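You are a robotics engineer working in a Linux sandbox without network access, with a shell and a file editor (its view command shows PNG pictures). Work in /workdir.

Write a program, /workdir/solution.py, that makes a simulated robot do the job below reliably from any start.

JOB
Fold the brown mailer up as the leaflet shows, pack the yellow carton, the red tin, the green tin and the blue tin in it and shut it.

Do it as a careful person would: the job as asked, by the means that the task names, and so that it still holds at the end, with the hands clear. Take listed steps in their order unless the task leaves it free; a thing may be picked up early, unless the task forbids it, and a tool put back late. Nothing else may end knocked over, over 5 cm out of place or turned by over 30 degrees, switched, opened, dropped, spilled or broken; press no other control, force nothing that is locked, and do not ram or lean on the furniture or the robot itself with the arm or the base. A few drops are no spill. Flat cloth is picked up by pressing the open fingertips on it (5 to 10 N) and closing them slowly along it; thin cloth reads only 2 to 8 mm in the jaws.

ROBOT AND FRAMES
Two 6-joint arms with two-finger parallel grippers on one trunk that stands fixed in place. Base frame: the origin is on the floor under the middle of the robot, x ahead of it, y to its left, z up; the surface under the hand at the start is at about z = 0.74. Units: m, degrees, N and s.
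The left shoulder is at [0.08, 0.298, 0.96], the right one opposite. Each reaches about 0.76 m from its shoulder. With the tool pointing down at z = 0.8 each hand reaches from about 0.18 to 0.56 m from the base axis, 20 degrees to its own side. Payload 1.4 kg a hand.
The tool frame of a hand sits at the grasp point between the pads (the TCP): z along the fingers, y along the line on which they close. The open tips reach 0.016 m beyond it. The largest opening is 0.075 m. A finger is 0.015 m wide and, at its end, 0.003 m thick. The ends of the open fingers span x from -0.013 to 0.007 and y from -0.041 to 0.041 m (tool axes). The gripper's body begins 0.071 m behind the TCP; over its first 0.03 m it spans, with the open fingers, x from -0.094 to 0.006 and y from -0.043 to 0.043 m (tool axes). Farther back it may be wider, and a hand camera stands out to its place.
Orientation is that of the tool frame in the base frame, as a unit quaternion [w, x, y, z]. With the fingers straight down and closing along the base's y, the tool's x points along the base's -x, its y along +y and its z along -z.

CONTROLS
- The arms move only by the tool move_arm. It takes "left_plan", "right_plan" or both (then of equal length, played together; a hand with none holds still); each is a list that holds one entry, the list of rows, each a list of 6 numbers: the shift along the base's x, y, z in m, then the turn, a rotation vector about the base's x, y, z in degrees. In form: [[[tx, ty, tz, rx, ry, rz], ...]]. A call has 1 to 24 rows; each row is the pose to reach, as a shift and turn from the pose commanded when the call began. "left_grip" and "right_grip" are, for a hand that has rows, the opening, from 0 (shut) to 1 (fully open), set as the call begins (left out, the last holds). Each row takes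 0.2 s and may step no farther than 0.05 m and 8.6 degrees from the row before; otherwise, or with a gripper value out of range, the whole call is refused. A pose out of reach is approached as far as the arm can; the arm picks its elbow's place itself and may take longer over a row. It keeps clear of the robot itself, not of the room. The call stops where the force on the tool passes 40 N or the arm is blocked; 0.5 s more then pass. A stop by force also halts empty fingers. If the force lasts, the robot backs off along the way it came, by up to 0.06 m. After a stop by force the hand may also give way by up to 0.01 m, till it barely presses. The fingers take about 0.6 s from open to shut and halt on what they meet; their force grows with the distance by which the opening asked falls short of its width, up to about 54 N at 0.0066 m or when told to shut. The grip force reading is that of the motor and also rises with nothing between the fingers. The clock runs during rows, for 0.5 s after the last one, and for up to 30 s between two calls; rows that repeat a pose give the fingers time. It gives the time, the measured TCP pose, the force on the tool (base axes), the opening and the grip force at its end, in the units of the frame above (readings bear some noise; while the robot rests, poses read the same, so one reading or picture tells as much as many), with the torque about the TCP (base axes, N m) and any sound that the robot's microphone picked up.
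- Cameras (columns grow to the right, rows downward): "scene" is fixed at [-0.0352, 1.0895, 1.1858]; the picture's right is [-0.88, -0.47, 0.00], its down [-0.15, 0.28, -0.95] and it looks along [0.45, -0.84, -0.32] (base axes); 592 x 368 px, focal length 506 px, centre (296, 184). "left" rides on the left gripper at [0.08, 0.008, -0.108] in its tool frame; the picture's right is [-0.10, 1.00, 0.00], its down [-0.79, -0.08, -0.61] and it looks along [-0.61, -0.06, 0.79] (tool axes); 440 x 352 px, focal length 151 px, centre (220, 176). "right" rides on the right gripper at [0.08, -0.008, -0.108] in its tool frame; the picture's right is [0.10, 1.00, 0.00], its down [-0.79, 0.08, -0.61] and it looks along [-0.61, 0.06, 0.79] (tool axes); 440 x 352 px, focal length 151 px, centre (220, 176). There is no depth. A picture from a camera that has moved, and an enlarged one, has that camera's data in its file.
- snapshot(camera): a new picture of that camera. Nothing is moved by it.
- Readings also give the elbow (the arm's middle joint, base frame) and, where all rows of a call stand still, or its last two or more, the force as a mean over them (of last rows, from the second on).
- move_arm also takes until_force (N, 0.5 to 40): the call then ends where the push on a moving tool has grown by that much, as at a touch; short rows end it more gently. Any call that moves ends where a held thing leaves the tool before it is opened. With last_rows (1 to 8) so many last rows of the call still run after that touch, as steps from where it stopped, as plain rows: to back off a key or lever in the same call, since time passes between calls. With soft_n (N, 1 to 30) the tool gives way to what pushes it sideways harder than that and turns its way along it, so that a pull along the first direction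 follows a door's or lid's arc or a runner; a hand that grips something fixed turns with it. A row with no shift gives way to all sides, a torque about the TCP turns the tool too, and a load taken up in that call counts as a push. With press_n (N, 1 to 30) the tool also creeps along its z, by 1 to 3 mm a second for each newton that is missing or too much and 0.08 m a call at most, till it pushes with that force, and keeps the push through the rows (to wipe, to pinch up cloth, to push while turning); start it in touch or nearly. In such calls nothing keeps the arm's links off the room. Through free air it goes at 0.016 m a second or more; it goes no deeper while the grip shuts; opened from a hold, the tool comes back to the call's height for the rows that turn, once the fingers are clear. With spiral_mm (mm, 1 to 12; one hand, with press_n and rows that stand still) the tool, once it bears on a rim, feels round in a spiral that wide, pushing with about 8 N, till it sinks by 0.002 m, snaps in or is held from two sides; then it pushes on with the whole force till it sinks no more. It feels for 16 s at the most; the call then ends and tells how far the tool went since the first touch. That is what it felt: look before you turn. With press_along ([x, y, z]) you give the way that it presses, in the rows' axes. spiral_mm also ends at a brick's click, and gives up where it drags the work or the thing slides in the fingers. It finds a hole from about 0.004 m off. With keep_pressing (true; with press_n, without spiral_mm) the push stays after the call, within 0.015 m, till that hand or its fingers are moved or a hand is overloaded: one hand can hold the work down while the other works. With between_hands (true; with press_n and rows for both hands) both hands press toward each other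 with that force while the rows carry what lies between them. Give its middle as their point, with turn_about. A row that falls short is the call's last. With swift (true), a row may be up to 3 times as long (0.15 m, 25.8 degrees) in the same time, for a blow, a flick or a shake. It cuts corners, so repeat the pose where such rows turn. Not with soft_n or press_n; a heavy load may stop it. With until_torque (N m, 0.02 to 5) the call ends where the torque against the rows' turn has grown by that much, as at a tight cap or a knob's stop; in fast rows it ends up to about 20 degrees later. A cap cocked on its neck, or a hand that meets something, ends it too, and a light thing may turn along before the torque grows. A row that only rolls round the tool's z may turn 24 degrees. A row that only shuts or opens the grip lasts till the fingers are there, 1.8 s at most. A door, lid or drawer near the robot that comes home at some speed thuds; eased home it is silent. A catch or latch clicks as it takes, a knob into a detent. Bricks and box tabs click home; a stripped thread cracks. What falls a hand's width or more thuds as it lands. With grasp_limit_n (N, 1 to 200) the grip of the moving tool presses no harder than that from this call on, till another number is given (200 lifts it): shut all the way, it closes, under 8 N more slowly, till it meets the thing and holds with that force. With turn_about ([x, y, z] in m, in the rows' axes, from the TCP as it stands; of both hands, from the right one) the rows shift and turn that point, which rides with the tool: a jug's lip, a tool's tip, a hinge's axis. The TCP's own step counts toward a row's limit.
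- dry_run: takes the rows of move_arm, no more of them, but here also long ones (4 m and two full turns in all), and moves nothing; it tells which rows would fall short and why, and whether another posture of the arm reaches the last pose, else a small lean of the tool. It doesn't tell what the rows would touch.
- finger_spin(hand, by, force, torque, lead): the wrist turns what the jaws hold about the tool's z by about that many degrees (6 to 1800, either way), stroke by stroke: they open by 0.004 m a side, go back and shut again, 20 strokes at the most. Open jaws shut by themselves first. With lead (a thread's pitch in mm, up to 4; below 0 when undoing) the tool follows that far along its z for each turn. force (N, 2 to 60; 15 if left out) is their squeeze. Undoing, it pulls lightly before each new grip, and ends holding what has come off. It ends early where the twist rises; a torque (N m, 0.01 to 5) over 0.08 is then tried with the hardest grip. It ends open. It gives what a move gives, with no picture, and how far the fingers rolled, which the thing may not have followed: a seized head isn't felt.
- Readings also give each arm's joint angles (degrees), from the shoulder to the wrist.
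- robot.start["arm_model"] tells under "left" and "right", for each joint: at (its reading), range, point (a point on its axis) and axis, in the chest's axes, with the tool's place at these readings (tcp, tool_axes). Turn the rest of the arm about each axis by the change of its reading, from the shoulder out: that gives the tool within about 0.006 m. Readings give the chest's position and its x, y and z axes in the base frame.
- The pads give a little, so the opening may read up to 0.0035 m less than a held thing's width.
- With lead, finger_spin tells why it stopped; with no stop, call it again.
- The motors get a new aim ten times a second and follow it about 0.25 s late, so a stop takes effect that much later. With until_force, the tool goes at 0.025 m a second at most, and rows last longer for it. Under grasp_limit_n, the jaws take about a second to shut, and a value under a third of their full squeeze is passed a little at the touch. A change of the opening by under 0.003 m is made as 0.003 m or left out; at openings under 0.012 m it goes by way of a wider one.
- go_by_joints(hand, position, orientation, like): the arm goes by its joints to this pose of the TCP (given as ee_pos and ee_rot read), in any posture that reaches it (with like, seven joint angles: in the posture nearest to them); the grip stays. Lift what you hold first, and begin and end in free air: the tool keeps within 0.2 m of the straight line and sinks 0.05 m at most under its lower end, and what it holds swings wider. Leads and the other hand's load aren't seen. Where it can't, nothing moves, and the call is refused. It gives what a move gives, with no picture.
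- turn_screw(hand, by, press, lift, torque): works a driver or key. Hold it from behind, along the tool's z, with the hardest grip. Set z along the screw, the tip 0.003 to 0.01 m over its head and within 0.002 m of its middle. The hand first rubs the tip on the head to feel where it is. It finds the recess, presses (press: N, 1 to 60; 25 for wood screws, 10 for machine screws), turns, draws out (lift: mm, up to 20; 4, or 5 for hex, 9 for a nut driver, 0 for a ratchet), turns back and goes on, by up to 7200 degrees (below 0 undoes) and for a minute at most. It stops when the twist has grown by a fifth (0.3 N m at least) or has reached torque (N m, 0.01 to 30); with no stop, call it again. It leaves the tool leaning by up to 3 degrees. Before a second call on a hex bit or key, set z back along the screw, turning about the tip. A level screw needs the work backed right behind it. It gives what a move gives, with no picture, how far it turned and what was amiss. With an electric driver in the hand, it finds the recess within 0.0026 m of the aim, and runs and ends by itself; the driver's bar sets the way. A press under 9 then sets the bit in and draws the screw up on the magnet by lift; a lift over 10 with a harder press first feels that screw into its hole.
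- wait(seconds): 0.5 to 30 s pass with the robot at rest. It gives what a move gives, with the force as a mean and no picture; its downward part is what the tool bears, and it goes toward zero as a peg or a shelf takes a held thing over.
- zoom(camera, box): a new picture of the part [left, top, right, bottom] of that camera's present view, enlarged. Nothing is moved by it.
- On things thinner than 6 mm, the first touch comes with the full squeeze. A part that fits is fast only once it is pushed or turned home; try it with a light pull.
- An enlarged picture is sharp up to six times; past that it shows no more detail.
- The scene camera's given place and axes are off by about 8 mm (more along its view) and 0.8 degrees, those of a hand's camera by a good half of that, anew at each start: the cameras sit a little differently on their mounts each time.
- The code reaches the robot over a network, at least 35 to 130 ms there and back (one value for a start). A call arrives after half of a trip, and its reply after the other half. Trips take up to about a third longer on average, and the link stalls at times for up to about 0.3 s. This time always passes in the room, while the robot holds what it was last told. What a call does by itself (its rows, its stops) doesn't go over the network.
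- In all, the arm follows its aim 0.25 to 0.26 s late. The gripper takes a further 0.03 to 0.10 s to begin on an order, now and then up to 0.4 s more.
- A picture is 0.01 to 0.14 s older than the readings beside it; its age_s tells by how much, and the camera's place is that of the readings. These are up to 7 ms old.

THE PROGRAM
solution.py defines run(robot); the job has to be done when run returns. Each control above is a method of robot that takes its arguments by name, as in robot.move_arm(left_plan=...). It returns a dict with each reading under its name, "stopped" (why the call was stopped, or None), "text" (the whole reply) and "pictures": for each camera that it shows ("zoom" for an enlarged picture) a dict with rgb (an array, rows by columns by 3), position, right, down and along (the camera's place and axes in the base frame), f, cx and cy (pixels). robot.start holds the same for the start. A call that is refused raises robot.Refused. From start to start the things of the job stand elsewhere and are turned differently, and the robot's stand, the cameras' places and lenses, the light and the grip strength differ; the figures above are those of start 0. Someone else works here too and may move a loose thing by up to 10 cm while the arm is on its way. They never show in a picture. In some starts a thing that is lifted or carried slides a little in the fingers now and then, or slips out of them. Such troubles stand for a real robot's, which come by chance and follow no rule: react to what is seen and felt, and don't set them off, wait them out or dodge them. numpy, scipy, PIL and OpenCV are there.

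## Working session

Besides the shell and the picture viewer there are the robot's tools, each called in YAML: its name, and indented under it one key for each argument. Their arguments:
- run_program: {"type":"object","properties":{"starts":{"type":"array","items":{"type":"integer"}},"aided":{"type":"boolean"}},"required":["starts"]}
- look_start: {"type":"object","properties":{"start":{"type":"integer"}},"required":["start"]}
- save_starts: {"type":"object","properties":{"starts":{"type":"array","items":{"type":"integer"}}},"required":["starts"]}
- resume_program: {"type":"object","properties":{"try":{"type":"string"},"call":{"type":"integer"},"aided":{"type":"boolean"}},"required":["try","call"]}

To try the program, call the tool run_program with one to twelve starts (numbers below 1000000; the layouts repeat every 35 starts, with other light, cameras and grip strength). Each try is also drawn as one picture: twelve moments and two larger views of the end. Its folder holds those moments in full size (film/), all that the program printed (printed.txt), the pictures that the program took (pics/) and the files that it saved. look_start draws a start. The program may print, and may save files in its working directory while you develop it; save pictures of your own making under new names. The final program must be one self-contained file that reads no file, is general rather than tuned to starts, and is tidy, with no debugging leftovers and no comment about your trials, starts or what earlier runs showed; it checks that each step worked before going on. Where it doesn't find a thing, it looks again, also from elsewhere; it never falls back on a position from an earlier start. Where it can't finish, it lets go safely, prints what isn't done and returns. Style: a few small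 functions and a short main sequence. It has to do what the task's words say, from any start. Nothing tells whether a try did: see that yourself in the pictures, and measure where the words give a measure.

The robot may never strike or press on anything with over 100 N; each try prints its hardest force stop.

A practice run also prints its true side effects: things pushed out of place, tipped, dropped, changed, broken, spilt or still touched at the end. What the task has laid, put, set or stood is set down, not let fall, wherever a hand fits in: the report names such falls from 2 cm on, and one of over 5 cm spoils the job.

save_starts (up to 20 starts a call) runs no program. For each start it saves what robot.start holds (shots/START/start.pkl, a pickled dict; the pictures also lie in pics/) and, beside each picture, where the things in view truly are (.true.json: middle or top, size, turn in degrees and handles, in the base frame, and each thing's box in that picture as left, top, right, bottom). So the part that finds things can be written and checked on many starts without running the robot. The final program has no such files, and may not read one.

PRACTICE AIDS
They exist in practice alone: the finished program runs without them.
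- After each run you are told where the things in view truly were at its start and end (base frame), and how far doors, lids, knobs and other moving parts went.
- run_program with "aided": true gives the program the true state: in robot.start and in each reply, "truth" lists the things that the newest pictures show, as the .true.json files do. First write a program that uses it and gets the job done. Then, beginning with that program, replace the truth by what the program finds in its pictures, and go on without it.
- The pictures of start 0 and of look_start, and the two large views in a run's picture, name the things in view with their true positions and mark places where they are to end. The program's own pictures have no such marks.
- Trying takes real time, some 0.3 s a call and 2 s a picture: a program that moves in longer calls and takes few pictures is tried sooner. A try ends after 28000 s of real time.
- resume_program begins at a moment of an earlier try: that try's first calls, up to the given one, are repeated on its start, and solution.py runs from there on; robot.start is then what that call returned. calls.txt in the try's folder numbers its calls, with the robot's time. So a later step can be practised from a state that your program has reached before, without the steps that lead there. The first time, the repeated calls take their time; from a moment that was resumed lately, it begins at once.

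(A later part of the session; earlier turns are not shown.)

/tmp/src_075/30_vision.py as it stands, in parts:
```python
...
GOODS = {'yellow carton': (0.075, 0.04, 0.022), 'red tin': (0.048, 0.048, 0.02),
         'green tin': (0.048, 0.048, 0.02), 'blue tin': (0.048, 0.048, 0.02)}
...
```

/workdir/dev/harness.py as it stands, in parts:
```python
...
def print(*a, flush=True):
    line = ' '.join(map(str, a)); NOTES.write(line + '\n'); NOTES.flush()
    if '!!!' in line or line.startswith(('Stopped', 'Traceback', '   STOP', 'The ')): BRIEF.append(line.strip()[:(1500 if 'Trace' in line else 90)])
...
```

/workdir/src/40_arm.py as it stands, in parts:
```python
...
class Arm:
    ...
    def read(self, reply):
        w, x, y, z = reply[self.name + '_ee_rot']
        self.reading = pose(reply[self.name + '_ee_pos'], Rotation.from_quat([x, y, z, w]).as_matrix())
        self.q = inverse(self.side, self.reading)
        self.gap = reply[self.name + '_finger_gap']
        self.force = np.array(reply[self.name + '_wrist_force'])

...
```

```bash
cd /workdir && cat src/88_main.py src/86_steps.py && cat dev/smoke.py
```

```text
# ---------------------------------------------------------------- the job

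def places(xs, ys, yaws):
    """Places for the mailer, the best first; the arguments are families of values with costs."""
    return [on_table(x, y, yaw) for x, y, yaw, _ in sorted(choices(xs, ys, yaws), key=lambda mix: mix[-1])]


def next_stop(cell, goal):
    """Where the mailer can slide to on its way to the goal: the goal itself, a place short of the leaflet, or None."""
    def free(start, end):
        room = [cell.room_at(shape.rim()).min() for shape in cell.mailer.at(start).slid(end, 9)]
        return min(room) > min(room[0] - 0.004, 0.012) and room[-1] > 0.012 and cell.borne(end[:3, 3], 0.07)

    here, way = cell.mailer.place, offset(cell.mailer.place, goal)
    shares = sorted(itertools.product((1, 0.6, 0.3, 0), (1, 1.4), (1, 0.5, 0)), key=lambda share: np.abs(np.subtract(share, 1)).sum())
    stops = (shifted(here, way * [x, y, 0, 0, 0, yaw]) for x, y, yaw in shares)
    return next((stop for stop in stops if free(stop, goal) and free(here, stop)), None) if free(goal, goal) else None


def rehearse(cell, folds, place):
    """How many of these folds could be done in turn with the mailer at this place and the goods out of the way."""
    stage = copy.copy(cell)
    stage.mailer, stage.items, stage.variety = cell.mailer.at(place), {}, 0
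    for count, fold in enumerate(folds):
        if fold.due(stage):
            if fold.plan(stage) is None:
                return count
            stage.mailer = stage.mailer.folded(fold.leaves)
    return len(folds)


def choose_place(cell, folds, candidates):
    """The number of the first place at which all of these folds can be done, or else the most of them."""
    counts = {}
    for number, place in enumerate(candidates):
        if next_stop(cell, place) is not None:
            counts[number] = rehearse(cell, folds, place)
            if counts[number] == len(folds) or len(counts) > 8 and any(counts.values()):
                break
    if not any(counts.values()):
        raise Failed(f'there is no room to {folds[0].what}')
    return max(counts, key=counts.get)


def bring(cell, goal):
    """Slide the mailer to a place, with the goods out of its way."""
    for _ in range(6):
        stop = next_stop(cell, goal)
        if stop is not None and clear_away(cell, cell.mailer.slid(stop, 7) + [cell.mailer.at(goal)]):
            cell.inspect()
        if stop is None or within(cell.mailer.place, goal, 0.012, 3):
            return
        ways, play = (pull_ways, pull) if cell.mailer.angles['left outer'] > 80 else (drag_ways, drag)
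        paths = (cell.mailer.slid(blend(cell.mailer.place, stop, share), 7) for share in (1, 0.6, 0.3))
        strokes = next(filter(None, (ways(cell, shapes) for shapes in paths)), None)
        if strokes is None:
            return
        try:
            play(cell, strokes)
            cell.mailer = strokes[0].shapes[-1]
        except Failed:
            back_off(cell)
        cell.inspect()


def attempt(cell, fold, place, plan):
    """Try a fold once, by this plan or else after bringing the mailer to this place. Tells whether it has worked."""
    try:
        if not plan:
            bring(cell, place)
            plan = fold.plan(cell)
        return bool(plan) and fold.do(cell, *plan[1:])
    except Failed:
        back_off(cell)
        cell.inspect()
        return False


def work(cell, folds, candidates):
    """Do these folds in turn, moving the mailer where it leaves no room; after a failure, go over them anew in other ways."""
    number, place, failures, untried = 0, None, [0] * len(folds), [list(candidates) for _ in folds]
    while number < len(folds):
        fold, cell.variety = folds[number], min(3 * failures[number], 9)
        if fold.due(cell):
            stay = place is not None and within(cell.mailer.place, place, 0.03, 10) and failures[number] not in (4, 6)
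            plan = stay and fold.plan(cell)
            if not plan:
                place = untried[number].pop(choose_place(cell, folds[number:], untried[number]))
            if not attempt(cell, fold, place, plan):
                failures[number] += 1
                if failures[number] > 7:
                    raise Failed(f'the hands did not manage to {fold.what}')
                number = -1
        number += 1
    cell.variety = 0


def find_things(cell):
    calibrate(cell)
    locate(cell, GOODS)
    cell.inspect()


def fold_walls(cell):
    work(cell, END_WALLS, places({0.39: 0, 0.41: 1, 0.37: 1, 0.355: 3}, {-0.1: 0, -0.06: 0.6, -0.14: 0.5, -0.18: 2}, {-42: 0, -50: 0.7, -36: 1.2}))
    work(cell, SIDE_WALLS, places({0.39: 0, 0.405: 1.5, 0.375: 1.4, 0.35: 3}, near(-0.07, 0.04, 3, 0.5), {1: 0, 8: 1.5, -7: 2, 16: 4}))


def pack(cell):
    missing = list(GOODS)
    for _ in range(3):
        for name in missing:
            move_item(cell, name, spots_inside(cell, name), partial(inside, cell.mailer))
        missing = not_packed(cell)
        if not missing:
            cell.items = {}
            return cell.inspect()
        locate(cell, missing)
    raise Failed(f'the {missing[0]} does not stay in the box')


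def shut(cell):
    work(cell, FLAPS, [cell.mailer.place] + places(near(0.36, 0.02, 2, 1), near(-0.07, 0.04, 2, 0.5), near(0, 12, 1, 1.5)))
    work(cell, LID, places(near(0.36, 0.02, 2, 1), {-0.03: 0, -0.07: 0.5, -0.11: 2}, {-40: 0, -50: 0.7, -30: 1.2}))


def let_be(cell):
    """Let go of everything, and bring the hands clear as far as may be."""
    try:
        back_off(cell)
        for arm in cell.arms.values():
            cell.park(arm)
    except Failed:
        print('The hands could not be brought clear.')


JOB = {'finding the things': find_things, 'folding the mailer': fold_walls, 'packing it': pack, 'shutting it': shut}


def run(robot):
    cell, left = Cell(robot), list(JOB)
    try:
        for step in JOB.values():
            step(cell)
            left.pop(0)
    except (Failed, robot.Refused) as why:
        print(f'Stopped, as {why}. Not done: {", ".join(left)}.')
        if cell.mailer is not None:
            let_be(cell)


# ---------------------------------------------------------------- the steps of the leaflet

class Fold:
    """One step: the hands and strokes that can do it, the other hand's hold, and the crease angles that it leaves.

    It has worked where the first of these creases stands within the span. A step that serves another is due whenever that one is.
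    """

    def __init__(self, what, hands, ways, play, hold, leaves, span, serves=None):
        self.what, self.hands, self.ways, self.play, self.hold = what, hands, ways, play, hold
        self.leaves, self.span, self.serves = leaves, span, serves

    def angle(self, mailer):
        return mailer.angles[next(iter(self.leaves))]

    def stands(self, cell):
        return self.span[0] <= self.angle(cell.mailer) <= self.span[1]

    def due(self, cell):
        return self.serves.due(cell) if self.serves else not self.stands(cell)

    def plan(self, cell):
        """The best stroke with its hold, and their score; None where there is no way."""
        strokes, plans = [stroke for name in self.hands for stroke in self.ways(cell, cell.arms[name])], []
        for stroke in sorted(strokes, key=lambda stroke: -stroke.score):
            if self.hold is None:
                return stroke.score, stroke, None
            if not plans or stroke.score + 6 > max(plan[0] for plan in plans):
                plans += [(stroke.score + hold.score, stroke, hold)
                          for hold in self.hold.ways(cell, cell.other(stroke.arm), stroke.shapes, stroke.balls())]
        return max(plans, key=lambda plan: plan[0], default=None)

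    def do(self, cell, stroke, hold):
        """Play the stroke, clear the hands away, and look at what came of it. Tells whether it has worked."""
        busy, played = (hold or stroke).arm, False
        cell.park(cell.other(busy))
        try:
            if hold:
                self.hold.take(cell, hold)
                busy = stroke.arm
            self.play(cell, stroke)
            played = True
        except Failed:
            withdraw(cell, busy)
        if hold and busy is stroke.arm:
            self.hold.leave(cell, hold.arm)
        was, leaves = cell.mailer.angles, {name: a for name, a in self.leaves.items() if name not in cell.locked}
        spans = {name: (was[name] - 12, was[name] + 40) for name in HINGES if name in cell.loose and 'wing' in name}
        spans |= {name: (min(a, was[name]) - 12, max(a, was[name]) + 12) for name, a in leaves.items()}
        cell.mailer = cell.mailer.folded(leaves if played else {})
        cell.inspect(spans)
        return played and self.stands(cell)


class Pry(Fold):
    """A step that only has to get a panel's edge off the table, by whichever crease."""

    def __init__(self, name, width, alongs, roll, force, rest):
        super().__init__('pry up the ' + name, SIDE, partial(pry_ways, name=name, width=width, alongs=alongs, best=roll),
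                         partial(pry_up, force=force), None, {name: rest}, (10, 360))

    def angle(self, mailer):
        return sum(mailer.angles[name] for name in lineage(*self.leaves))


class Raise(Fold):
    """A step that has to leave a side half up, and its upper part bent over."""

    def __init__(self, side):
        super().__init__(f'raise the {side} side', [side], side_raise_ways, raise_side,
                         Press((0, -0.02, 0.02), SIDE[side] * np.array([-0.03, -0.06, 0])), side_angles(side, 50, 50, 24), (35, 100))

    def angle(self, mailer):
        outer, top, inner = (mailer.angles[name] for name in self.leaves)
        return min(outer, top + inner - 10)


class Latch(Fold):
    """A step that rolls a side over till its tabs are heard to click, which fixes its ears and the end walls too."""

    def __init__(self, side, hold):
        leaves = dict.fromkeys([side + part for part in (' outer', ' top', ' inner', ' front ear', ' back ear')] + ['front', 'back'], 90)
        super().__init__(f'roll over the {side} side', [side], side_roll_ways, roll_side, hold, leaves, (80, 100))

    def due(self, cell):
        return not cell.locked.issuperset(self.leaves)

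    def do(self, cell, stroke, hold):
        if not super().do(cell, stroke, hold) or cell.clicks < 2:
            return False
        cell.mailer, cell.clicks = cell.mailer.folded(self.leaves), 0
        cell.locked |= set(self.leaves)
        cell.loose -= cell.locked
        return True


def ear(side, end, far=155, serves=None):
    """An ear has to stand square: farther out it would jam the side wall as that comes up."""
    return Fold(f'turn in the {side} {end} ear', [side], partial(ear_ways, end=end, far=far), partial(sweep, free=2, back=4, lag=0.01),
                Press((0, -0.02, 0.02), SIDE[side] * np.array([0, -0.03, -0.06])), {f'{side} {end} ear': 90, end: 84}, (62, 120), serves)


def wing(side):
    return Fold(f'fold the {side} wing', [side], wing_ways, fold_wing, Pinch(), {side + ' wing': 93}, (84, 112))


END_WALLS = [
    Pry('right wing', 0.0568, near(0.017, 0.012, 1, 2), 42, 23, 17),
    Pry('front', 0.0646, {-0.05: 0, 0.05: 0, -0.075: 2, 0.075: 2}, 50, 27, 26),
    Fold('fold up the front wall', SIDE, front_wall_ways, partial(sweep, free=2, back=5, most=1.3, way=Z, seconds=25),
         Press((0.04, 0.055), (0, -0.04, 0.04)), {'front': 87, 'left front ear': -20, 'right front ear': -20}, (77, 105)),
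    Fold('lift the lid', ['right'], lid_lift_ways, partial(sweep, free=3, back=2, way=Z),
         Press((0, -0.015), (0.03, 0.06, 0)), {'back': 50, 'lid': 4, 'right wing': 25}, (36, 105)),
    Fold('fold up the back wall', ['right'], back_wall_ways, partial(sweep, free=2, back=5, most=1.3, seconds=25),
         Press((0, 0.02, -0.02), (0.19, 0.205)), {'back': 88, 'right wing': 20, 'left wing': 0, 'left back ear': -17, 'right back ear': -17}, (77, 105)),
    Fold('straighten the right wing', ['right'],
         partial(flap_ways, name='right wing', points={(0.205, 0.127): 0}, far={'right wing': -24}, rest={'right wing': -2}), turn_flap,
         Press((0, -0.02, 0.02), (0.06, 0.03, 0.15)), {'right wing': -2}, (-20, 8))]
RAISING = {side: Raise(side) for side in SIDE}
SIDE_WALLS = [
    *[Pry(side + ' inner', 0.0643, {0: 0, -0.008: 1}, 42, 24, 18) for side in SIDE],
    *[ear(side, end) for side in SIDE for end in ('back', 'front')],
    Fold('draw the end walls upright', ['right'], upright_ways, draw_upright, None, {'front': 88, 'back': 88}, (80, 105), RAISING['left']),
    RAISING['left'], Latch('left', EarPress()),
    *[ear('right', end, 148, RAISING['right']) for end in ('back', 'front')],
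    RAISING['right'], Latch('right', Pinch())]
FLAPS = [
    wing('left'), wing('right'),
    Fold('fold the tuck', SIDE, partial(flap_ways, name='tuck', points={(0.278, 0.06): 0, (0.278, 0.04): 1, (0.278, 0.02): 2},
                                        far={'tuck': 105, 'lid': -40}, rest={'tuck': 62, 'lid': 8}), turn_flap,
         Pinch(), {'tuck': 62, 'lid': -3}, (48, 95))]
LID = [Fold('shut the lid', SIDE, shut_ways, shut_lid, None, {'lid': 90, 'tuck': 90}, (84, 100))]
"""Runs the whole control flow on a robot that only echoes its commands; no pictures."""
exec(open('/workdir/dev/lib.py').read())
import time
class Echo:
    class Refused(Exception): pass
    def __init__(s, start):
        s.start, s.n, s.T, s.gap, s.cell, s.held = start, 0, {}, {h: 0.075 for h in SIDE}, None, None
        for h in SIDE:
            w, x, y, z = start[h + '_ee_rot']; s.T[h] = pose(start[h + '_ee_pos'], Rotation.from_quat([x, y, z, w]).as_matrix())
    def move_arm(s, **k):
        s.n += 1; heard = None
        for h in SIDE:
            if h + '_plan' in k:
                rows = np.array(k[h + '_plan'][0]); assert np.isfinite(rows).all() and len(rows) <= 24
                s.T[h] = shifted(s.T[h], rows[-1])
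                if h + '_grip' in k:
                    assert 0 <= k[h + '_grip'] <= 1; s.gap[h] = k[h + '_grip'] * 0.075
                    if k.get('grasp_limit_n') == 20: s.gap[h] = s.held.size[1] - 0.001
                    if k.get('grasp_limit_n') == 35: s.gap[h] = 0.0086; heard = 'click, click'
        r = {'stopped': None, 'text': '', 'heard': heard}
        for h in SIDE:
            x, y, z, w = Rotation.from_matrix(s.T[h][:3, :3]).as_quat()
            r |= {h + '_ee_pos': s.T[h][:3, 3], h + '_ee_rot': [w, x, y, z], h + '_finger_gap': s.gap[h], h + '_wrist_force': [0, 0, 0]}
        return r
    def wait(s, seconds): assert 0.5 <= seconds <= 30; s.n += 1; return {}
def wrap(owner, name):
    def deco(f):
        old = getattr(owner, name) if owner else globals()[name]
        def _new(*a, **k): return f(old, *a, **k)
        setattr(owner, name, _new) if owner else globals().__setitem__(name, _new)
    return deco
def calibrate(cell):
    survey(cell, [cell.scene] + [View(cell.robot.start['pictures'][name]) for name in SIDE])
    for arm in cell.arms.values(): cell.park(arm)
    for arm in cell.arms.values():
        for q in calibration_postures(cell, arm, 9): cell.travel(arm, arm.tool_at(q), FULL_GAP)
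        cell.park(arm)
    for n in GOODS:
        if n in TRUTH: cell.items[n] = Item(n, on_table(*TRUTH[n]['centre'][:2], TRUTH[n]['yaw']))
        else: cell.items[n] = Item(n, on_table(0.4, -0.6 + 0.01 * len(n), 0))
Cell.look = lambda self, spans=(): True
PUT = {}
@wrap(None, 'take_item')
def _(old, cell, name, targets):
    cell.robot.held = item = cell.items[name]; put = old(cell, name, targets)
    if put is not None: PUT[name] = (put, item)
    return put
@wrap(None, 'nudge')
def _(old, cell, name):
    old(cell, name); OUT.append('NUDGE'); p = cell.items[name].place; p[:2, 3] += 0.06 * unit([0.38 - p[0, 3], np.sign(p[1, 3]) * 0.3 - p[1, 3]])
def locate(cell, names, first=None):
    for n in names:
        if n in PUT:
            put, item = PUT.pop(n); p = apply(put.tools[2], PAD); cell.items[n] = Item(n, on_table(p[0], p[1], angle(*put.tools[2][[1, 0], 1]) - 90))
def not_packed(cell): return []
@wrap(Fold, 'do')
def _(old, self, cell, s, h):
    OUT.append(''.join(w[0] for w in self.what.split() if w != 'the') + f' {s.arm.name[0]}{s.score:.0f}' + (f'/{h.score:.0f}' if h else '')); ok = old(self, cell, s, h)
    if not ok: OUT.append('FAILED')
    return ok
@wrap(None, 'bring')
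def _(old, cell, goal):
    OUT.append(f'bring{xyyaw(goal).round()}'); old(cell, goal)
    if not within(cell.mailer.place, goal, 0.012, 3): OUT.append(f'SHORT{xyyaw(cell.mailer.place).round()}')
@wrap(None, 'withdraw')
def _(old, cell, arm): OUT.append(f'WITHDRAW {sys.exc_info()[1]}'); old(cell, arm)
@wrap(None, 'back_off')
def _(old, cell): OUT.append(f'BACKOFF {sys.exc_info()[1]}'); old(cell)
for s in sys.argv[1:]:
    d, TRUTH = shot(int(s)); OUT = []; t = time.time(); r = Echo(d)
    try: run(r)
    finally: print(s, r.n, 'calls', round(time.time() - t), 's:', ', '.join(OUT if os.environ.get('V') else [o for o in OUT if o[0].isupper() or 'bring' in o]), flush=True)
```

```bash
cd /workdir && cat src/70_strokes.py src/20_mailer.py
```

```text
# ---------------------------------------------------------------- planning strokes

def touch(R, point, normal, tip=TIP):
    """Tool poses that lay the fingertips on a surface at this point; the normal points to the fingers' side."""
    return pose(point + (np.abs(normal @ R) @ TIP_HALF)[..., None] * normal - R @ tip, R)


def choices(*families):
    """Every mix of some families of values, with its cost; a family maps values to costs."""
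    for mix in itertools.product(*[family.items() for family in families]):
        yield *[value for value, _ in mix], sum(cost for _, cost in mix)


def near(best, step, count, cost):
    """A family of values round the best one, which cost more with each step."""
    return {best + i * step: abs(i) * cost for i in range(-count, count + 1)}


class Stroke:
    """A way of one tool, with the shape that the mailer has at each of its poses."""

    def __init__(self, arm, tools, shapes, gaps, score):
        self.arm, self.tools, self.shapes, self.gaps, self.score = arm, tools, shapes, gaps, score
        self.place = shapes[0].place

    def balls(self):
        balls = [coarse(self.arm.balls(q, gap)) for q, gap in zip(self.arm.joints_for(self.tools), self.gaps)]
        return [np.concatenate(part) for part in zip(*balls)]

    def follow(self, mailer):
        """Go along with a small shift of the mailer."""
        if not within(self.place, mailer.place, 0.01, 4):
            raise Failed('the mailer keeps moving')
        self.tools, self.place = mailer.place @ inv(self.place) @ self.tools, mailer.place


def rank(cell, arm, ways, shapes, gap=0, touched=(), ignored=(), beside=None, count=1, depth=0.03):
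    """The best of these ways (pairs of cost and poses): within reach, with room all round, and cheap.

    The last `depth` of the fingers may meet the touched panels. beside holds balls to keep clear of.
    """
    if not ways:
        return []
    cost, tools = (np.array(column) for column in zip(*ways))
    joints, gap = arm.joints_for(tools), np.broadcast_to(gap, len(shapes))
    reach = joint_room(joints).min(1) - np.maximum(np.abs(np.diff(joints, axis=1)).max((1, 2), initial=0) - 90, 0)
    cost = cost + np.maximum(15 - reach, 0) * 0.5 + cell.random.uniform(0, cell.variety, len(cost))
    order, strokes = [i for i in np.argsort(cost, kind='stable') if reach[i] > 3], []
    others = [name for name in PANELS if name not in touched and name not in ignored]
    for first in range(0, len(order), 40):
        keep = np.array(order[first:first + 40])
        if len(strokes) >= count and strokes[count - 1].score > 12 - cost[keep[0]]:
            break
        room = np.full(len(keep), 0.012)
        for step in np.argsort(np.arange(len(shapes)) % 3, kind='stable'):
            centres, radii = balls = arm.balls(joints[keep, step], gap[step])
            back = np.r_[np.tile(TIP[2] - FINGER[:, 2], 2), np.ones(len(radii) - 2 * len(FINGER))]
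            gaps = [cell.fixed_gaps(balls), (centres[..., 2] - TABLE - radii)[:, back > 0.03].min(1) * 2,
                    (shapes[step].clearance(centres[:, back > depth], touched) - radii[back > depth]).min(1),
                    (shapes[step].clearance(centres, others) - radii).min(1)]
            if beside is not None:
                gaps.append((ball_gaps(coarse(balls), beside) - 0.014) / 2)
            room = np.min([room] + gaps, 0)
            keep, room = keep[room > 0], room[room > 0]
            if not len(keep):
                break
        strokes += [Stroke(arm, tools[i], shapes, gap, left * 1000 - cost[i]) for i, left in zip(keep, room)]
        strokes.sort(key=lambda stroke: -stroke.score)
    return strokes[:count]


def chain(cell, arm, steps, shapes, **rules):
    """The best ways that take one of the poses of each step (pairs of cost and pose), with little change from step to step."""
    chains, totals, last = [[]], np.zeros(1), None
    for ways, shape in zip(steps, shapes):
        options = rank(cell, arm, [(cost, [tool]) for cost, tool in ways], [shape], count=len(ways), **rules)
        if not options:
            return []
        joints, scores = arm.joints_for(np.array([option.tools[0] for option in options])), [option.score for option in options]
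        change = np.abs(joints[:, None] - (joints[:, None] if last is None else last)).max(-1)
        table = totals + np.array(scores)[:, None] - change / 5 - 1000 * (change > 28)
        chains, totals, last = [chains[i] + [option] for i, option in zip(table.argmax(1), options)], table.max(1), joints
    return [Stroke(arm, np.array([step.tools[0] for step in chains[i]]), shapes, chains[i][0].gaps.repeat(len(shapes)),
                   min(step.score for step in chains[i])) for i in np.argsort(-totals)[:3] if totals[i] > -500]


def flat_panels(shapes):
    return [name for name in PANELS if all(shape.frames[name][2, 2] > 0.995 for shape in shapes)]


def side_turn(arm, lean, pitch):
    """The hand leaning to its own side of the mailer, and pitched toward the robot, with the jaws across the side wall."""
    return rot(Y, -pitch) @ leaning(lean, arm.side * 90, 90 - 90 * arm.side)


def side_choices():
    return choices(near(0, 0.0125, 2, 1.5), {0: 0, 7: 1, 14: 2, 21: 3.5, 28: 5})


# ---------------------------------------------------------------- holding and sliding the mailer

def approach(cell, stroke, way=None):
    """Come to just short of a stroke's first pose, along the fingers or this way, and see that the mailer is still there."""
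    arm, way = stroke.arm, -stroke.tools[0][:3, 2] if way is None else way
    stops = moved(stroke.tools[0], np.array([[0.012], [0.02], [0.03]]) * way)
    joints = arm.joints_for(stops)
    free = (joint_room(joints) > 0) & (cell.fixed_gaps(arm.balls(joints)) > 0)
    cell.travel(arm, stops[free[1:].sum()], stroke.gaps[0])
    if not cell.other(arm).push.any() and not cell.look():
        raise Failed('the mailer is not where it was')
    stroke.follow(cell.mailer)
    cell.follow(arm, [moved(stroke.tools[0], 0.008 * way)], rest=1)
    cell.settle(arm)


def press_down(cell, arm, tool, force):
    """From just above, press the fingertips down at this pose. Returns how much higher they rest."""
    arm.push = -2 * Z
    cell.follow(arm, [moved(tool, -0.001 * Z)], pace=0.004, rest=1)
    arm.push = -7 * Z
    cell.follow(arm, [tool], rest=1)
    higher = arm.tip[2] - apply(tool, TIP)[2]
    for share in (0.6, 1):
        arm.push = -max(share * force, 7) * Z
        cell.follow(arm, [moved(tool, higher * Z)], rest=1)
    return higher


def let_go(cell, arm, way, gap=None):
    """Stop pushing, open to this gap, and draw the hand away."""
    arm.slacken()
    if gap is not None:
        cell.follow(arm, [arm.aim], grip=gap, rest=3, grasp_limit_n=200)
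    cell.follow(arm, [arm.aim, moved(arm.aim, way)], pace=0.015)


def withdraw(cell, arm):
    let_go(cell, arm, -0.05 * arm.tool[:3, 2], min(arm.gap + 0.02, FULL_GAP) if arm.gap > 0.001 else None)


class Press:
    """A hold with the open fingertips on the flat card, at some mix of these places; the first ones are the best."""

    def __init__(self, us, vs):
        self.spots = {(u, v): 100 * (abs(u - us[0]) + abs(v - vs[0])) for u in us for v in vs}

    def ways(self, cell, arm, shapes, beside):
        turns, flat = list(choices(near(0, 15, 12, 0), near(0, 12, 3, 1.5))), flat_panels(shapes)
        R, costs = np.array([rot(Z, spin) @ rot(Y, pitch) @ DOWN for spin, pitch, _ in turns]), np.array([cost for *_, cost in turns])
        place, back, holds = shapes[0].place, pose(-np.r_[np.zeros(len(shapes)), 0.04, 0.08][:, None] * Z), []
        for gap in (FULL_GAP, 0.045):
            ways = []
            for (u, v), extra in self.spots.items():
                tips = [u, v, 0] + np.array([1, -1])[:, None, None] * R[:, :, 1] * (gap / 2 + 0.002)
                borne = np.any([(PANELS[name].beyond(tips) < -0.005).all(0) for name in flat], 0) & cell.borne(apply(place, tips)).all(0)
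                ways += [(cost + extra + 70 * (FULL_GAP - gap), place @ tool @ back)
                         for cost, tool in zip(costs[borne], touch(R[borne], np.array([u, v, CARD]), Z))]
            holds += rank(cell, arm, ways, shapes + shapes[:1] * 2, gap, flat, beside=beside, depth=0.02)
        return holds

    def take(self, cell, hold):
        approach(cell, hold, Z)
        press_down(cell, hold.arm, hold.tools[0], 23)

    def leave(self, cell, arm):
        let_go(cell, arm, -0.08 * arm.tool[:3, 2])


class Pinch:
    """A hold with a finished side wall, or else the front wall, between the jaws."""

    def ways(self, cell, arm, shapes, beside=None):
        grips = [(cost, side_turn(arm, 0, pitch), (along, arm.side * 0.0998, 0.014)) for along, pitch, cost in side_choices()]
        grips += [(cost + 5, rot(X, -arm.side * tilt) @ rot(Z, spin) @ DOWN, (-0.0645, arm.side * along, 0.028 + abs(tilt) / 5000))
                  for along, tilt, spin, cost in choices(near(0.035, 0.015, 2, 0.5), near(10, 10, 4, 0.5), {90: 0, -90: 0})]
        shapes = shapes[:1] + shapes + shapes[-1:]
        places = np.array([shape.frames['back'] for shape in shapes]) @ inv(Mailer(np.eye(4), {'back': 90}).frames['back'])
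        places = moved(places, np.r_[0.061, [0] * (len(shapes) - 2), 0.061][:, None] * Z)
        return rank(cell, arm, [(cost, places @ touch(R, np.array(point), Z)) for cost, R, point in grips], shapes, 0.026,
                    ignored=[arm.name + ' back ear'], beside=beside)

    def take(self, cell, hold):
        approach(cell, hold, Z)
        arm, astride = hold.arm, hold.tools[1:2]
        cell.follow(arm, astride, rest=1)
        cell.settle(arm)
        cell.follow(arm, astride, grip=0, rest=4, grasp_limit_n=50)
        arm.push = -12 * Z
        cell.follow(arm, hold.tools[2:3], pace=0.003, rest=1)
        cell.mailer = cell.mailer.folded({'back': 90})
        cell.look()

    def leave(self, cell, arm):
        let_go(cell, arm, 0.075 * Z, 0.03)


class EarPress:
    """A hold with an open fingertip on top of each ear of a side: closing them draws both end walls upright."""

    def ways(self, cell, arm, shapes, beside=None):
        mailer, ears = shapes[0], [f'{arm.name} {end} ear' for end in ('front', 'back')]
        tops = apply(inv(mailer.place), [mailer.point(name, sign * 0.029, 0.034) for name, sign in zip(ears, (-1, 1))])
        spot, rises = [tops[:, 0].mean() / 2, tops[:, 1].mean(), tops[:, 2].max()], np.r_[np.zeros(len(shapes)), 0.04][:, None] * Z
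        ways = [(cost, moved(mailer.place @ touch(rot(Z, spin) @ rot(Y, pitch) @ rot(X, roll) @ DOWN, np.array(spot), Z), rises))
                for spin, pitch, roll, cost in choices({90: 0, -90: 0}, near(0, 7, 3, 1.5), near(0, 3, 1, 3))]
        return rank(cell, arm, ways, shapes + shapes[:1], FULL_GAP, ears, beside=beside, depth=0.02)

    def take(self, cell, hold):
        approach(cell, hold, Z)
        arm = hold.arm
        press_down(cell, arm, hold.tools[0], 12)
        for gap, force in ((0.058, 16), (0.042, 20)):
            arm.push = -force * Z
            cell.follow(arm, [moved(arm.aim, -0.002 * Z)], grip=gap, rest=5, grasp_limit_n=8)

    def leave(self, cell, arm):
        let_go(cell, arm, 0.04 * Z)
        cell.follow(arm, [arm.aim], grip=FULL_GAP, grasp_limit_n=200)


def drag_ways(cell, shapes):
    """A way for each hand to draw the blank through these shapes with its fingertips on a side panel."""
    strokes = []
    for arm in cell.arms.values():
        ways = [(cost, [shape.place @ touch(leaning(lean, toward, spin), np.array([u, v * arm.side, CARD]), Z) for shape in shapes])
                for u, v, lean, toward, spin, cost in choices(near(0, 0.04, 1, 2), near(0.135, 0.06, 1, 2), {0: 0, 15: 3},
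                                                              near(0, 90, 2, 0), near(0, 30, 5, 0))]
        ways = [(cost, tools) for cost, tools in ways if cell.borne(np.array(tools)[:, :3, 3]).all()]
        strokes += rank(cell, arm, ways, shapes, touched=flat_panels(shapes), beside=strokes[0].balls() if strokes else None, depth=0.02)
    return strokes * (len(strokes) == 2)


def drag(cell, strokes):
    cell.park(strokes[1].arm)
    for stroke in strokes:
        cell.travel(stroke.arm, moved(stroke.tools[0], 0.03 * Z), 0)
    for stroke in strokes:
        approach(cell, stroke, Z)
        stroke.tools = moved(stroke.tools, press_down(cell, stroke.arm, stroke.tools[0], 9) * Z)
    for stroke in strokes:
        way = unit(apply(stroke.tools[-1], TIP) - apply(stroke.tools[-3], TIP))
        stroke.arm.push, stroke.tools[-1] = -9 * Z + 3 * way, moved(stroke.tools[-1], 0.004 * way)
    for steps in ([1, 2], [3, 4], [5, 6], [6]):
        cell.follow_both({stroke.arm: stroke.tools[steps] for stroke in strokes})
        for stroke in strokes:
            cell.make_up(stroke.arm, [1, 1, 0, 1, 1, 1])
    for arm in cell.arms.values():
        arm.slacken()
    cell.follow_both({arm: [arm.aim, moved(arm.aim, 0.05 * Z)] for arm in cell.arms.values()}, pace=0.015)


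def pull_ways(cell, shapes):
    """The best way for a hand to draw the box through these shapes by a wall."""
    return sorted([way for arm in cell.arms.values() for way in Pinch().ways(cell, arm, shapes[:1] + shapes)], key=lambda way: way.score)[-1:]


def pull(cell, strokes):
    hold, = strokes
    cell.park(cell.other(hold.arm))
    Pinch().take(cell, hold)
    hold.arm.push = -3 * Z
    cell.follow(hold.arm, hold.tools[3:-1], rest=1)
    Pinch().leave(cell, hold.arm)


# ---------------------------------------------------------------- the mailer as a tree of hinged panels

CARD = 0.0028


class Panel:
    """A convex piece of the flat blank (mm; x runs from front to lid, y to the left), hinged along its first edge."""

    def __init__(self, parent, outline, creases=(0,), mirror=(1, 1)):
        self.parent, self.creases = parent, creases
        self.outline = np.c_[np.array(outline) * mirror / 1000, np.full(len(outline), CARD / 2)]
        self.edges = np.roll(self.outline, -1, 0) - self.outline
        normals = unit(np.cross(self.edges, Z))
        self.normals = normals * np.sign(dot(normals, self.outline - self.outline.mean(0)))[:, None]
        self.hinge = self.outline[:2].mean(0)
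        self.out = -self.normals[0]
        self.axis = np.cross(self.out, Z)

    def beyond(self, points):
        """How far points of the flat blank lie outside the outline (negative within)."""
        return (points @ self.normals.T - dot(self.normals, self.outline)).max(-1)


def blank():
    wall = [(64, -100), (64, 100), (128.6, 100), (128.6, -100)]
    ear = [(127.3, 100), (66.8, 100), (67.5, 157), (70, 160.3), (111.5, 160.3), (125.5, 134)]
    tuck = [(253.3, -88), (253.3, 88), (296, 88), (308.5, 82.5), (313.8, 70), (313.8, -70), (308.5, -82.5), (296, -88)]
    wing = [(248.7, 91.6), (130.5, 91.6), (140, 114.6), (160, 133.6), (185, 148.4), (229, 148.4)]
    panels = {
        'base': Panel(None, [(-64, -103.2), (-64, 103.2), (64, 103.2), (64, -103.2)], (0, 1, 2, 3)),
        'front': Panel('base', wall, (0, 1, 3), (-1, 1)),
        'back': Panel('base', wall, (0, 1, 2, 3)),
        'lid': Panel('back', [(128.6, -91.6), (128.6, 91.6), (253.3, 91.6), (253.3, -91.6)], (0, 1, 2, 3)),
        'tuck': Panel('lid', tuck)}
    for name, s in SIDE.items():
        panels.update({
            name + ' front ear': Panel('front', ear, mirror=(-1, s)),
            name + ' back ear': Panel('back', ear, mirror=(1, s)),
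            name + ' wing': Panel('lid', wing, mirror=(1, s)),
            name + ' outer': Panel('base', [(-65.3, 103.2), (65.3, 103.2), (65.3, 168.3), (-65.3, 168.3)], (0, 2), (1, s)),
            name + ' top': Panel(name + ' outer', [(-62, 168.3), (62, 168.3), (62, 175.2), (-62, 175.2)], (0, 2), (1, s)),
            name + ' inner': Panel(name + ' top', [(-61.7, 175.2), (61.7, 175.2), (58.8, 238.5), (-58.8, 238.5)],
                                   mirror=(1, s))})
    return panels


PANELS = blank()
HINGES = list(PANELS)[1:]


def lineage(name):
    return [name] + lineage(PANELS[name].parent) if name != 'base' else []


class Mailer:
    """Where the mailer stands and how far each crease is folded (degrees)."""

    def __init__(self, place, angles=None):
        self.place = place
        self.angles = dict.fromkeys(HINGES, 0.0) | (angles or {})
        self.frames = {'base': place}
        for name in HINGES:
            panel = PANELS[name]
            self.frames[name] = self.frames[panel.parent] @ turn_about(panel.hinge, panel.axis, self.angles[name])

    def folded(self, angles):
        return Mailer(self.place, self.angles | angles)

    def at(self, place):
        return Mailer(place, self.angles)

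    def slid(self, goal, count):
        return [self.at(blend(self.place, goal, share)) for share in np.linspace(0, 1, count)]

    def rim(self):
        frames = np.array(list(self.frames.values()))[EDGE_PANEL]
        return (frames[:, :3, :3] @ EDGE_POINT[..., None])[..., 0] + frames[:, :3, 3]

    def point(self, name, along, out, above=0.0):
        """A point of a panel: along its hinge, out from it, and above its inner face."""
        panel = PANELS[name]
        return apply(self.frames[name], panel.hinge + along * np.abs(panel.axis) + out * panel.out + above * Z)

    def way(self, name, vector):
        return self.frames[name][:3, :3] @ vector

    def clearance(self, points, names=PANELS):
        """Distance from the points to the nearest of these panels."""
        least = np.full(points.shape[:-1], np.inf)
        for name in names:
            local = apply(inv(self.frames[name]), points)
            least = np.minimum(least, np.hypot(np.maximum(PANELS[name].beyond(local), 0), local[..., 2] - CARD / 2))
        return least - CARD / 2

    def hits(self, eye, points):
        """For each panel, where rays from the eye meet it: 1 at the given points, infinite for a miss."""
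        shares = []
        for name, panel in PANELS.items():
            back = inv(self.frames[name])
            start, ray = apply(back, eye), (points - eye) @ back[:3, :3].T
            share = (CARD / 2 - start[2]) / (ray[:, 2] + 1e-12)
            shares.append(np.where((share > 0) & (panel.beyond(start + share[:, None] * ray) < 0), share, np.inf))
        return np.array(shares).T


def edge_samples():
    """Points along all panel edges: panel number, place, outward normal, and whether the edge is a crease."""
    rows = []
    for number, panel in enumerate(PANELS.values()):
        for i, (start, edge, normal) in enumerate(zip(panel.outline, panel.edges, panel.normals)):
            length = np.linalg.norm(edge)
            for step in np.arange(0.004, length - 0.003, 0.004):
                p = start + edge * step / length
                notch, tab = p[0] < -0.128 and abs(p[1]) < 0.013, abs(p[1]) > 0.238 and 0.019 < abs(p[0]) < 0.05
                if not notch and not tab:
                    rows.append((number, p, normal, i in panel.creases))
    return [np.array(column) for column in zip(*rows)]


EDGE_PANEL, EDGE_POINT, EDGE_NORMAL, EDGE_CREASE = edge_samples()
CARRIES = np.array([[hinge in lineage(name) for hinge in HINGES] for name in PANELS])
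```

```bash
cd /workdir && cat dev/feas.py dev/lib.py dev/harness.py dev/peeky.py; python3 - <<'E'
exec(open('/workdir/dev/lib.py').read())
print(GOODS)
E
```

```text
exec(open('/workdir/dev/lib.py').read())
import time
class Fake:
    def __init__(s,start): s.start=start
def blank_cell(s=14):
    d,T=shot(s); cell=Cell(Fake(d)); cell.leaflet=on_table(2,2,0); return cell
STAGES={'end':END_WALLS,'side':SIDE_WALLS,'flaps':FLAPS,'lid':LID}
def angles_before(stage):
    a={}
    for k,folds in STAGES.items():
        if k==stage: return a
        for f in folds: a|=f.leaves
        if k=='end': a|={'front':84,'back':84,'lid':0}
def scores(cell,stage,place,only=None):
    cell.mailer=Mailer(place,angles_before(stage)); out=[]; ts=[]
    for i,f in enumerate(STAGES[stage]):
        if only is None or i in only:
            t=time.time(); p=f.plan(cell); ts.append(time.time()-t)
            out.append('   --    ' if p is None else f'{p[1].arm.name[0]}{p[1].score:3.0f}'+(f'/{p[2].score:3.0f} ' if p[2] else '     '))
        cell.mailer=cell.mailer.folded(f.leaves)
    return ' '.join(out),np.array(ts)
def upto(cell,stage,place,i):
    cell.mailer=Mailer(place,angles_before(stage))
    for f in STAGES[stage][:i]: cell.mailer=cell.mailer.folded(f.leaves)
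    return STAGES[stage][i]
def describe(cell,s,beside=None,skip=()):
    arm=s.arm; J=arm.joints_for(s.tools); L=inv(s.place)@s.tools; cats={}
    for step,shape in enumerate(s.shapes):
        centres,radii=balls=arm.balls(J[step][None],s.gaps[step]); back=np.r_[np.tile(TIP[2]-FINGER[:,2],2),np.ones(len(radii)-2*len(FINGER))]
        for n in PANELS:
            if n in skip: continue
            g=(shape.clearance(centres[0],[n])-radii)[back>0.02]; cats[n]=min(cats.get(n,(9,)),(round(g.min()*1000,1),step,int(g.argmin())))
        if beside is not None: cats['beside']=min(cats.get('beside',(99,)),(round(((ball_gaps(coarse(balls),beside)-0.014)/2)[0]*1000,1),step))
    k=min(2,len(L)-1)
    print(arm.name,'score %.1f'%s.score,'reach %.0f'%joint_room(J).min(),'gap',s.gaps[0],'tip',apply(L[0],TIP)*1000,'z',L[0,:3,2],'x',L[0,:3,0],'\n    q',J[0].round(),J[-1].round(),sorted(cats.items(),key=lambda c:c[1])[:4])
if __name__=='__main__':
    cell=blank_cell()
    for stage,p in (('end',(0.39,-0.06,-36)),('side',(0.39,-0.06,0)),('flaps',(0.37,-0.05,0)),('lid',(0.35,-0.02,-30))):
        print(stage,*scores(cell,stage,on_table(*p)))
import glob,pickle,json,sys,os
for f in sorted(glob.glob('/workdir/src/*.py')): exec(open(f).read())
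from PIL import Image
np.set_printoptions(precision=2,suppress=True,linewidth=200)
def rundir(run):
    return sorted(glob.glob('/workdir/runs/*'))[-1] if run=='last' else glob.glob('/workdir/runs/'+run+'*')[0]
def load(run='last'):
    return pickle.load(open(rundir(run)+'/log.pkl','rb'))
def shot(s):
    d=pickle.load(open(f'/workdir/shots/{s}/start.pkl','rb')); T={}
    for c in ('scene','left','right'):
        for t in json.load(open(f'/workdir/shots/{s}/pics/000_{c}.true.json'))['things']: T[t['name']]=t
    return d,T
def xyyaw(T): return np.array([T[0,3]*1000,T[1,3]*1000,angle(T[1,0],T[0,0])])
def why_not(cell, arm, ways, shapes, gap=0, touched=(), ignored=(), beside=None, count=1, depth=0.03, top=6):
    cost, tools = (np.array(column) for column in zip(*ways)); joints = arm.joints_for(tools); reach = joint_room(joints).min(1)
    keep=np.nonzero(reach>3)[0][:1500]; print(len(ways),'ways',len(keep),'in reach; best reach',reach.max())
    if not len(keep):
        i=reach.argmax(); print(joints[i]); return []
    cats={}
    for step,shape in enumerate(shapes):
        centres, radii = balls = arm.balls(joints[keep, step], np.broadcast_to(gap,len(shapes))[step])
        back = np.r_[np.tile(TIP[2] - FINGER[:, 2], 2), np.ones(len(radii) - 2 * len(FINGER))]
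        g={'fixed':cell.fixed_gaps(balls),'table':(centres[..., 2] - TABLE - radii)[:, back > 0.03].min(1) * 2}
        for n in PANELS:
            if n in ignored: continue
            m=back>depth if n in touched else back>-1
            g[n]=(shape.clearance(centres[:,m],[n])-radii[m]).min(1)
        if beside is not None: g['beside']=(ball_gaps(coarse(balls), beside) - 0.014) / 2
        for k,v in g.items(): cats[k,step]=v
    keys=list(cats); A=np.array([cats[k] for k in keys])*1000
    for j in np.argsort(-A.min(0))[:top]:
        o=np.argsort(A[:,j])[:4]; print(keep[j],'cost',cost[keep[j]],'reach %.0f'%reach[keep[j]],tools[keep[j],0,:3,2],tools[keep[j],0,:3,0],[(keys[i],round(A[i,j],1)) for i in o])
    return []
def state(run,n):
    s=pickle.load(open(f'{rundir(run)}/state_{n}.pkl','rb')); cell=Cell.__new__(Cell); cell.locked,cell.clicks=set(),0; cell.__dict__.update(s['rest'])
    def make(cls,d):
        o=cls.__new__(cls); o.__dict__.update(d); return o
    cell.arms={h:make(Arm,d) for h,d in s['arms'].items()}; cell.scene=make(View,s['scene']); cell.mailer=Mailer(*s['mailer'])
    cell.items={k:make(Item,d) for k,d in s['items'].items()}
    return cell
def fmt(a): return ' '.join(f'{k}={v:.0f}' for k,v in a.items() if abs(v)>1.5)


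import pickle, time, traceback, os, sys
np.set_printoptions(precision=1, suppress=True, linewidth=200)
LOG = []
T0 = time.time()
say, NOTES, BRIEF = print, open('notes.txt', 'w'), []
def print(*a, flush=True):
    line = ' '.join(map(str, a)); NOTES.write(line + '\n'); NOTES.flush()
    if '!!!' in line or line.startswith(('Stopped', 'Traceback', '   STOP', 'The ')): BRIEF.append(line.strip()[:(1500 if 'Trace' in line else 90)])
TRUE_NAMES = {'front wall': 'front', 'back wall': 'back', 'lid': 'lid'}
for _s in SIDE:
    TRUE_NAMES.update({_s + ' front ear': _s + ' front ear', _s + ' back ear': _s + ' back ear', _s + ' lid wing': _s + ' wing',
                       _s + ' outer wall': _s + ' outer', _s + ' wall top': _s + ' top', _s + ' inner wall': _s + ' inner'})
def short(n): return ''.join(w[0] for w in n.split()).upper() if ' ' in n else n
def true_angles(truth):
    return {TRUE_NAMES.get(t['name'][13:], 'tuck'): t['now'] for t in truth or [] if 'now' in t}
def xyyaw(T): return np.array([T[0, 3] * 1000, T[1, 3] * 1000, angle(T[1, 0], T[0, 0])])
def fmt(a, least=1.5): return ' '.join(f'{short(k)}={v:.0f}' for k, v in a.items() if abs(v) > least)
def true_place(truth):
    m = [t for t in truth or [] if t['name'] == 'brown mailer']
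    return (np.array([m[0]['centre'][0] * 1000, m[0]['centre'][1] * 1000, (m[0]['yaw'] + 270) % 360 - 180, m[0]['centre'][2] * 1000, m[0]['tilt']])) if m else None
def callers(n=3, skip=2):
    f = sys._getframe(skip); names = []
    while f and len(names) < n:
        if f.f_code.co_name not in ('follow', 'follow_both', 'play', 'call') and not f.f_code.co_name.startswith(('<', '_')): names.append(f.f_code.co_name)
        f = f.f_back
    return '<'.join(names)
class Spy:
    def __init__(self, robot):
        self._r, self.start, self.Refused, self.n, self.cell, self.truth, self.waited = robot, robot.start, robot.Refused, 0, None, None, 0
    def __getattr__(self, name):
        def call(**kw):
            t = time.time(); r = getattr(self._r, name)(**kw); self.n += 1; self.waited += time.time() - t
            if r.get('pictures'): self.truth = r.get('truth')
            c = self.cell
            for line in r['text'].split('\n'):
                if any(w in line for w in ('click', 'thud', 'crack', 'sound', 'heard')): print('   SOUND', self.n, line, callers())
                if 'out of reach' in line and not r['stopped']: print('   REACH', self.n, line[:170], callers())
            if r['stopped']: print('   STOP', self.n, r['stopped'][:130], callers())
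            e = dict(n=self.n, name=name, kw=kw, r={k: v for k, v in r.items() if k not in ('pictures', 'text')})
            if c is not None and r.get('pictures') and c.mailer is not None:
                e['pic'] = [{k: v for k, v in p.items() if k != 'rgb'} for p in r['pictures'].values()][0]
                e['cams'] = {h: a.camera for h, a in c.arms.items()} | {'scene': c.scene.camera}
                e['mailer'] = (c.mailer.place, dict(c.mailer.angles)); e['q'] = {h: a.q for h, a in c.arms.items()}
            LOG.append(e)
            return r
        return call
def state_of(cell):
    scene = {k: v for k, v in cell.scene.__dict__.items() if k not in ('rgb', 'warmth', 'tone')}; scene['card'] = scene['card'].astype(np.int8)
    return dict(arms={h: dict(a.__dict__) for h, a in cell.arms.items()}, n=cell.robot.n, mailer=(cell.mailer.place, cell.mailer.angles),
                scene=scene, items={k: dict(v.__dict__) for k, v in cell.items.items()},
                rest={k: v for k, v in cell.__dict__.items() if k not in ('robot', 'arms', 'scene', 'mailer', 'items')})
def mark(cell, name):
    pickle.dump(state_of(cell), open(f'state_{cell.robot.n}.pkl', 'wb')); print(f'== {cell.robot.n} {name}  (real {time.time() - T0:.0f}, waited {cell.robot.waited:.0f})', flush=True)
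def restore(spy, path):
    s = pickle.load(open(path, 'rb')); cell = Cell.__new__(Cell); cell.locked, cell.clicks = set(), 0; cell.__dict__.update(s['rest']); cell.robot = spy; spy.n = s['n']
    def make(cls, d):
        o = cls.__new__(cls); o.__dict__.update(d); return o
    cell.arms = {h: make(Arm, d) for h, d in s['arms'].items()}; cell.scene = make(View, s['scene']); cell.mailer = Mailer(*s['mailer'])
    cell.items = {k: make(Item, d) for k, d in s['items'].items()}; spy.cell = cell
    return cell
def recent_truth(k=3):
    t = {}
    for e in LOG[-k:]:
        if 'pic' in e: t.update({x['name']: x for x in e['r'].get('truth') or []})
    return list(t.values())
def peek(cell, tag, p=None, width=0.42):
    s = cell.scene; p = cell.mailer.place[:3, 3] + [0, 0, 0.05] if p is None else p
    u, v = s.project(p); w = s.f * width / apply(inv(s.camera), p)[2] / 2; h = w * 368 / 592
    u = np.clip(u, w, 592 - w); v = np.clip(v, h, 368 - h)
    cell.robot.zoom(camera='scene', box=[int(u - w), int(v - h), int(u + w), int(v + h)]); t = cell.robot.truth
    print(f'   [{cell.robot.n}] {tag}: {true_place(t)} {fmt(true_angles(t))}')
def wrap(owner, name):
    def deco(f):
        old = getattr(owner, name) if owner else globals()[name]
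        def _new(*a, **k): return f(old, *a, **k)
        setattr(owner, name, _new) if owner else globals().__setitem__(name, _new)
    return deco
@wrap(Cell, 'play')
def _(old, self, postures, grip=None, **o):
    try:
        return old(self, postures, grip, **o)
    finally:
        with open('trace.txt', 'a') as t:
            for a in postures:
                tip = apply(inv(self.mailer.place), a.tip) * 1000
                t.write(f'{self.robot.n} {a.name[0]} n{len(postures[a])} tip{tip} miss{offset(a.aim, a.tool)[:3] * 1000} F{a.force} gap {a.gap * 1000:.1f} lead{a.lead} {callers()}\n')
@wrap(Cell, '__init__')
def _(old, self, robot):
    old(self, robot); robot.cell = self
SHARE = [0]
@wrap(None, 'table_share')
def _(old, views, m):
    SHARE[0] = old(views, m)
    if SHARE[0] > 0.06: print(f'   poor fit {SHARE[0]:.3f}', xyyaw(m.place), fmt(m.angles))
    return SHARE[0]
@wrap(Cell, 'look')
def _(old, self, changes=()):
    was = {k: i.place for k, i in self.items.items()}
    v = old(self, changes)
    for k, i in self.items.items():
        if i.place is not was[k]: print('   item seen elsewhere', k, xyyaw(was[k]), xyyaw(i.place))
    pass; M = self.mailer; t = recent_truth(); ta = true_angles(t); tp = true_place(t)
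    ang = ' '.join(f'{short(k)}={a:.0f}' + (f'({ta[k]:.0f})' if k in ta else '') for k, a in M.angles.items()
                   if (k in (changes or {}) or k in ta and abs(a - ta[k]) > 3.5 or not ta and changes and k in self.loose))
    print(f'   [{self.robot.n}] {callers(2)} {xyyaw(M.place)} err {None if tp is None else xyyaw(M.place) - tp[:3]} n{getattr(M, "agree", 0)} s{SHARE[0]:.3f} {ang}')
    return v
@wrap(Fold, 'do')
def _(old, self, cell, s, h):
    mark(cell, f'{self.what} {s.arm.name} {s.score:.0f}' + (f'/{h.score:.0f}' if h else ''))
    ok = old(self, cell, s, h)
    if not ok or isinstance(self, Latch) and cell.clicks < 2: print('   !!! NOT DONE', self.what, cell.robot.n)
    return ok
@wrap(None, 'withdraw')
def _(old, cell, arm):
    print('   !!! withdraw', arm.name, repr(sys.exc_info()[1])); return old(cell, arm)
@wrap(None, 'bring')
def _(old, cell, goal):
    mark(cell, f'bring {xyyaw(goal)}'); return old(cell, goal)
@wrap(None, 'rehearse')
def _(old, cell, folds, place):
    n = old(cell, folds, place)
    if n < len(folds): print('   rehearsal', xyyaw(place), 'fails at', folds[n].what)
    return n
@wrap(None, 'move_item')
def _(old, cell, name, targets, arrived):
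    mark(cell, f'move {name} {xyyaw(cell.items[name].place)} -> {xyyaw(targets[0][1]) if targets else None}'); return old(cell, name, targets, arrived)
@wrap(None, 'back_off')
def _(old, cell):
    print('   !!! back_off', cell.robot.n, repr(sys.exc_info()[1])); return old(cell)
@wrap(None, 'not_packed')
def _(old, cell):
    m = old(cell); print('   !!! not packed' if m else '   all packed', m); return m
@wrap(None, 'plan_move')
def _(old, cell, name, targets):
    take, put = old(cell, name, targets); print(*((f'   plan {take.arm.name} {take.score:.0f} {put.score:.0f}', take.tools[0][:3, 2], put.tools[0][:3, 2]) if take else ['   !!! no plan'])); return take, put
@wrap(None, 'locate')
def _(old, cell, names, first=None):
    n = cell.robot.n; old(cell, names, first); t = {x['name']: x for x in recent_truth(cell.robot.n - n)}
    print(f'   [{cell.robot.n}] located', *[f'{k} {xyyaw(cell.items[k].place)}' + (f' err {(cell.items[k].place[:2, 3] - t[k]["centre"][:2]) * 1000} z {t[k]["centre"][2]:.3f} tilt {t[k].get("tilt")}' if k in t else '') for k in names])
@wrap(None, 'lower')
def _(old, cell, arm, tool):
    ok = old(cell, arm, tool)
    if not ok: print('   !!! lower failed', cell.robot.n, offset(arm.tool, tool)[:3] * 1000)
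    return ok
@wrap(None, 'learn_arms')
def _(old, cell):
    ok = old(cell); print('   learnt', ok, cell.robot.n, xyyaw(cell.mailer.place), *[f'\n     {a.errors} {(a.eye - a.mount)[:3, 3] * 1000}' for a in cell.arms.values()]); return ok
@wrap(None, 'calibrate')
def _(old, cell):
    old(cell); mark(cell, f'calibrated leaflet {xyyaw(cell.leaflet)} table {np.array(cell.table) * 1000}')
main = run
def run(robot):
    spy = Spy(robot)
    try:
        experiment(spy)
    except Exception:
        print(traceback.format_exc(limit=-6))
    finally:
        print(f'== end {spy.n} real {time.time() - T0:.0f} waited {spy.waited:.0f} cpu {time.process_time():.0f}')
        say(*BRIEF[-8:], f'end {spy.n} real {time.time() - T0:.0f} cpu {time.process_time():.0f}', sep='\n')
        pickle.dump(LOG, open('log.pkl', 'wb'))
@wrap(Cell, 'shove')
def _(old, self, *a, **k):
    old(self, *a, **k); who = callers(1, 3)
    if who in ('raise_side', 'roll_side', 'shut_lid'): peek(self, 'peek ' + who)
@wrap(EarPress, 'take')
def _(old, self, cell, hold):
    old(self, cell, hold); peek(cell, f'peek earpress gap {hold.arm.gap * 1000:.0f}')
def experiment(spy):
    main(spy)
{'yellow carton': (0.075, 0.04, 0.022), 'red tin': (0.048, 0.048, 0.02), 'green tin': (0.048, 0.048, 0.02), 'blue tin': (0.048, 0.048, 0.02)}
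```

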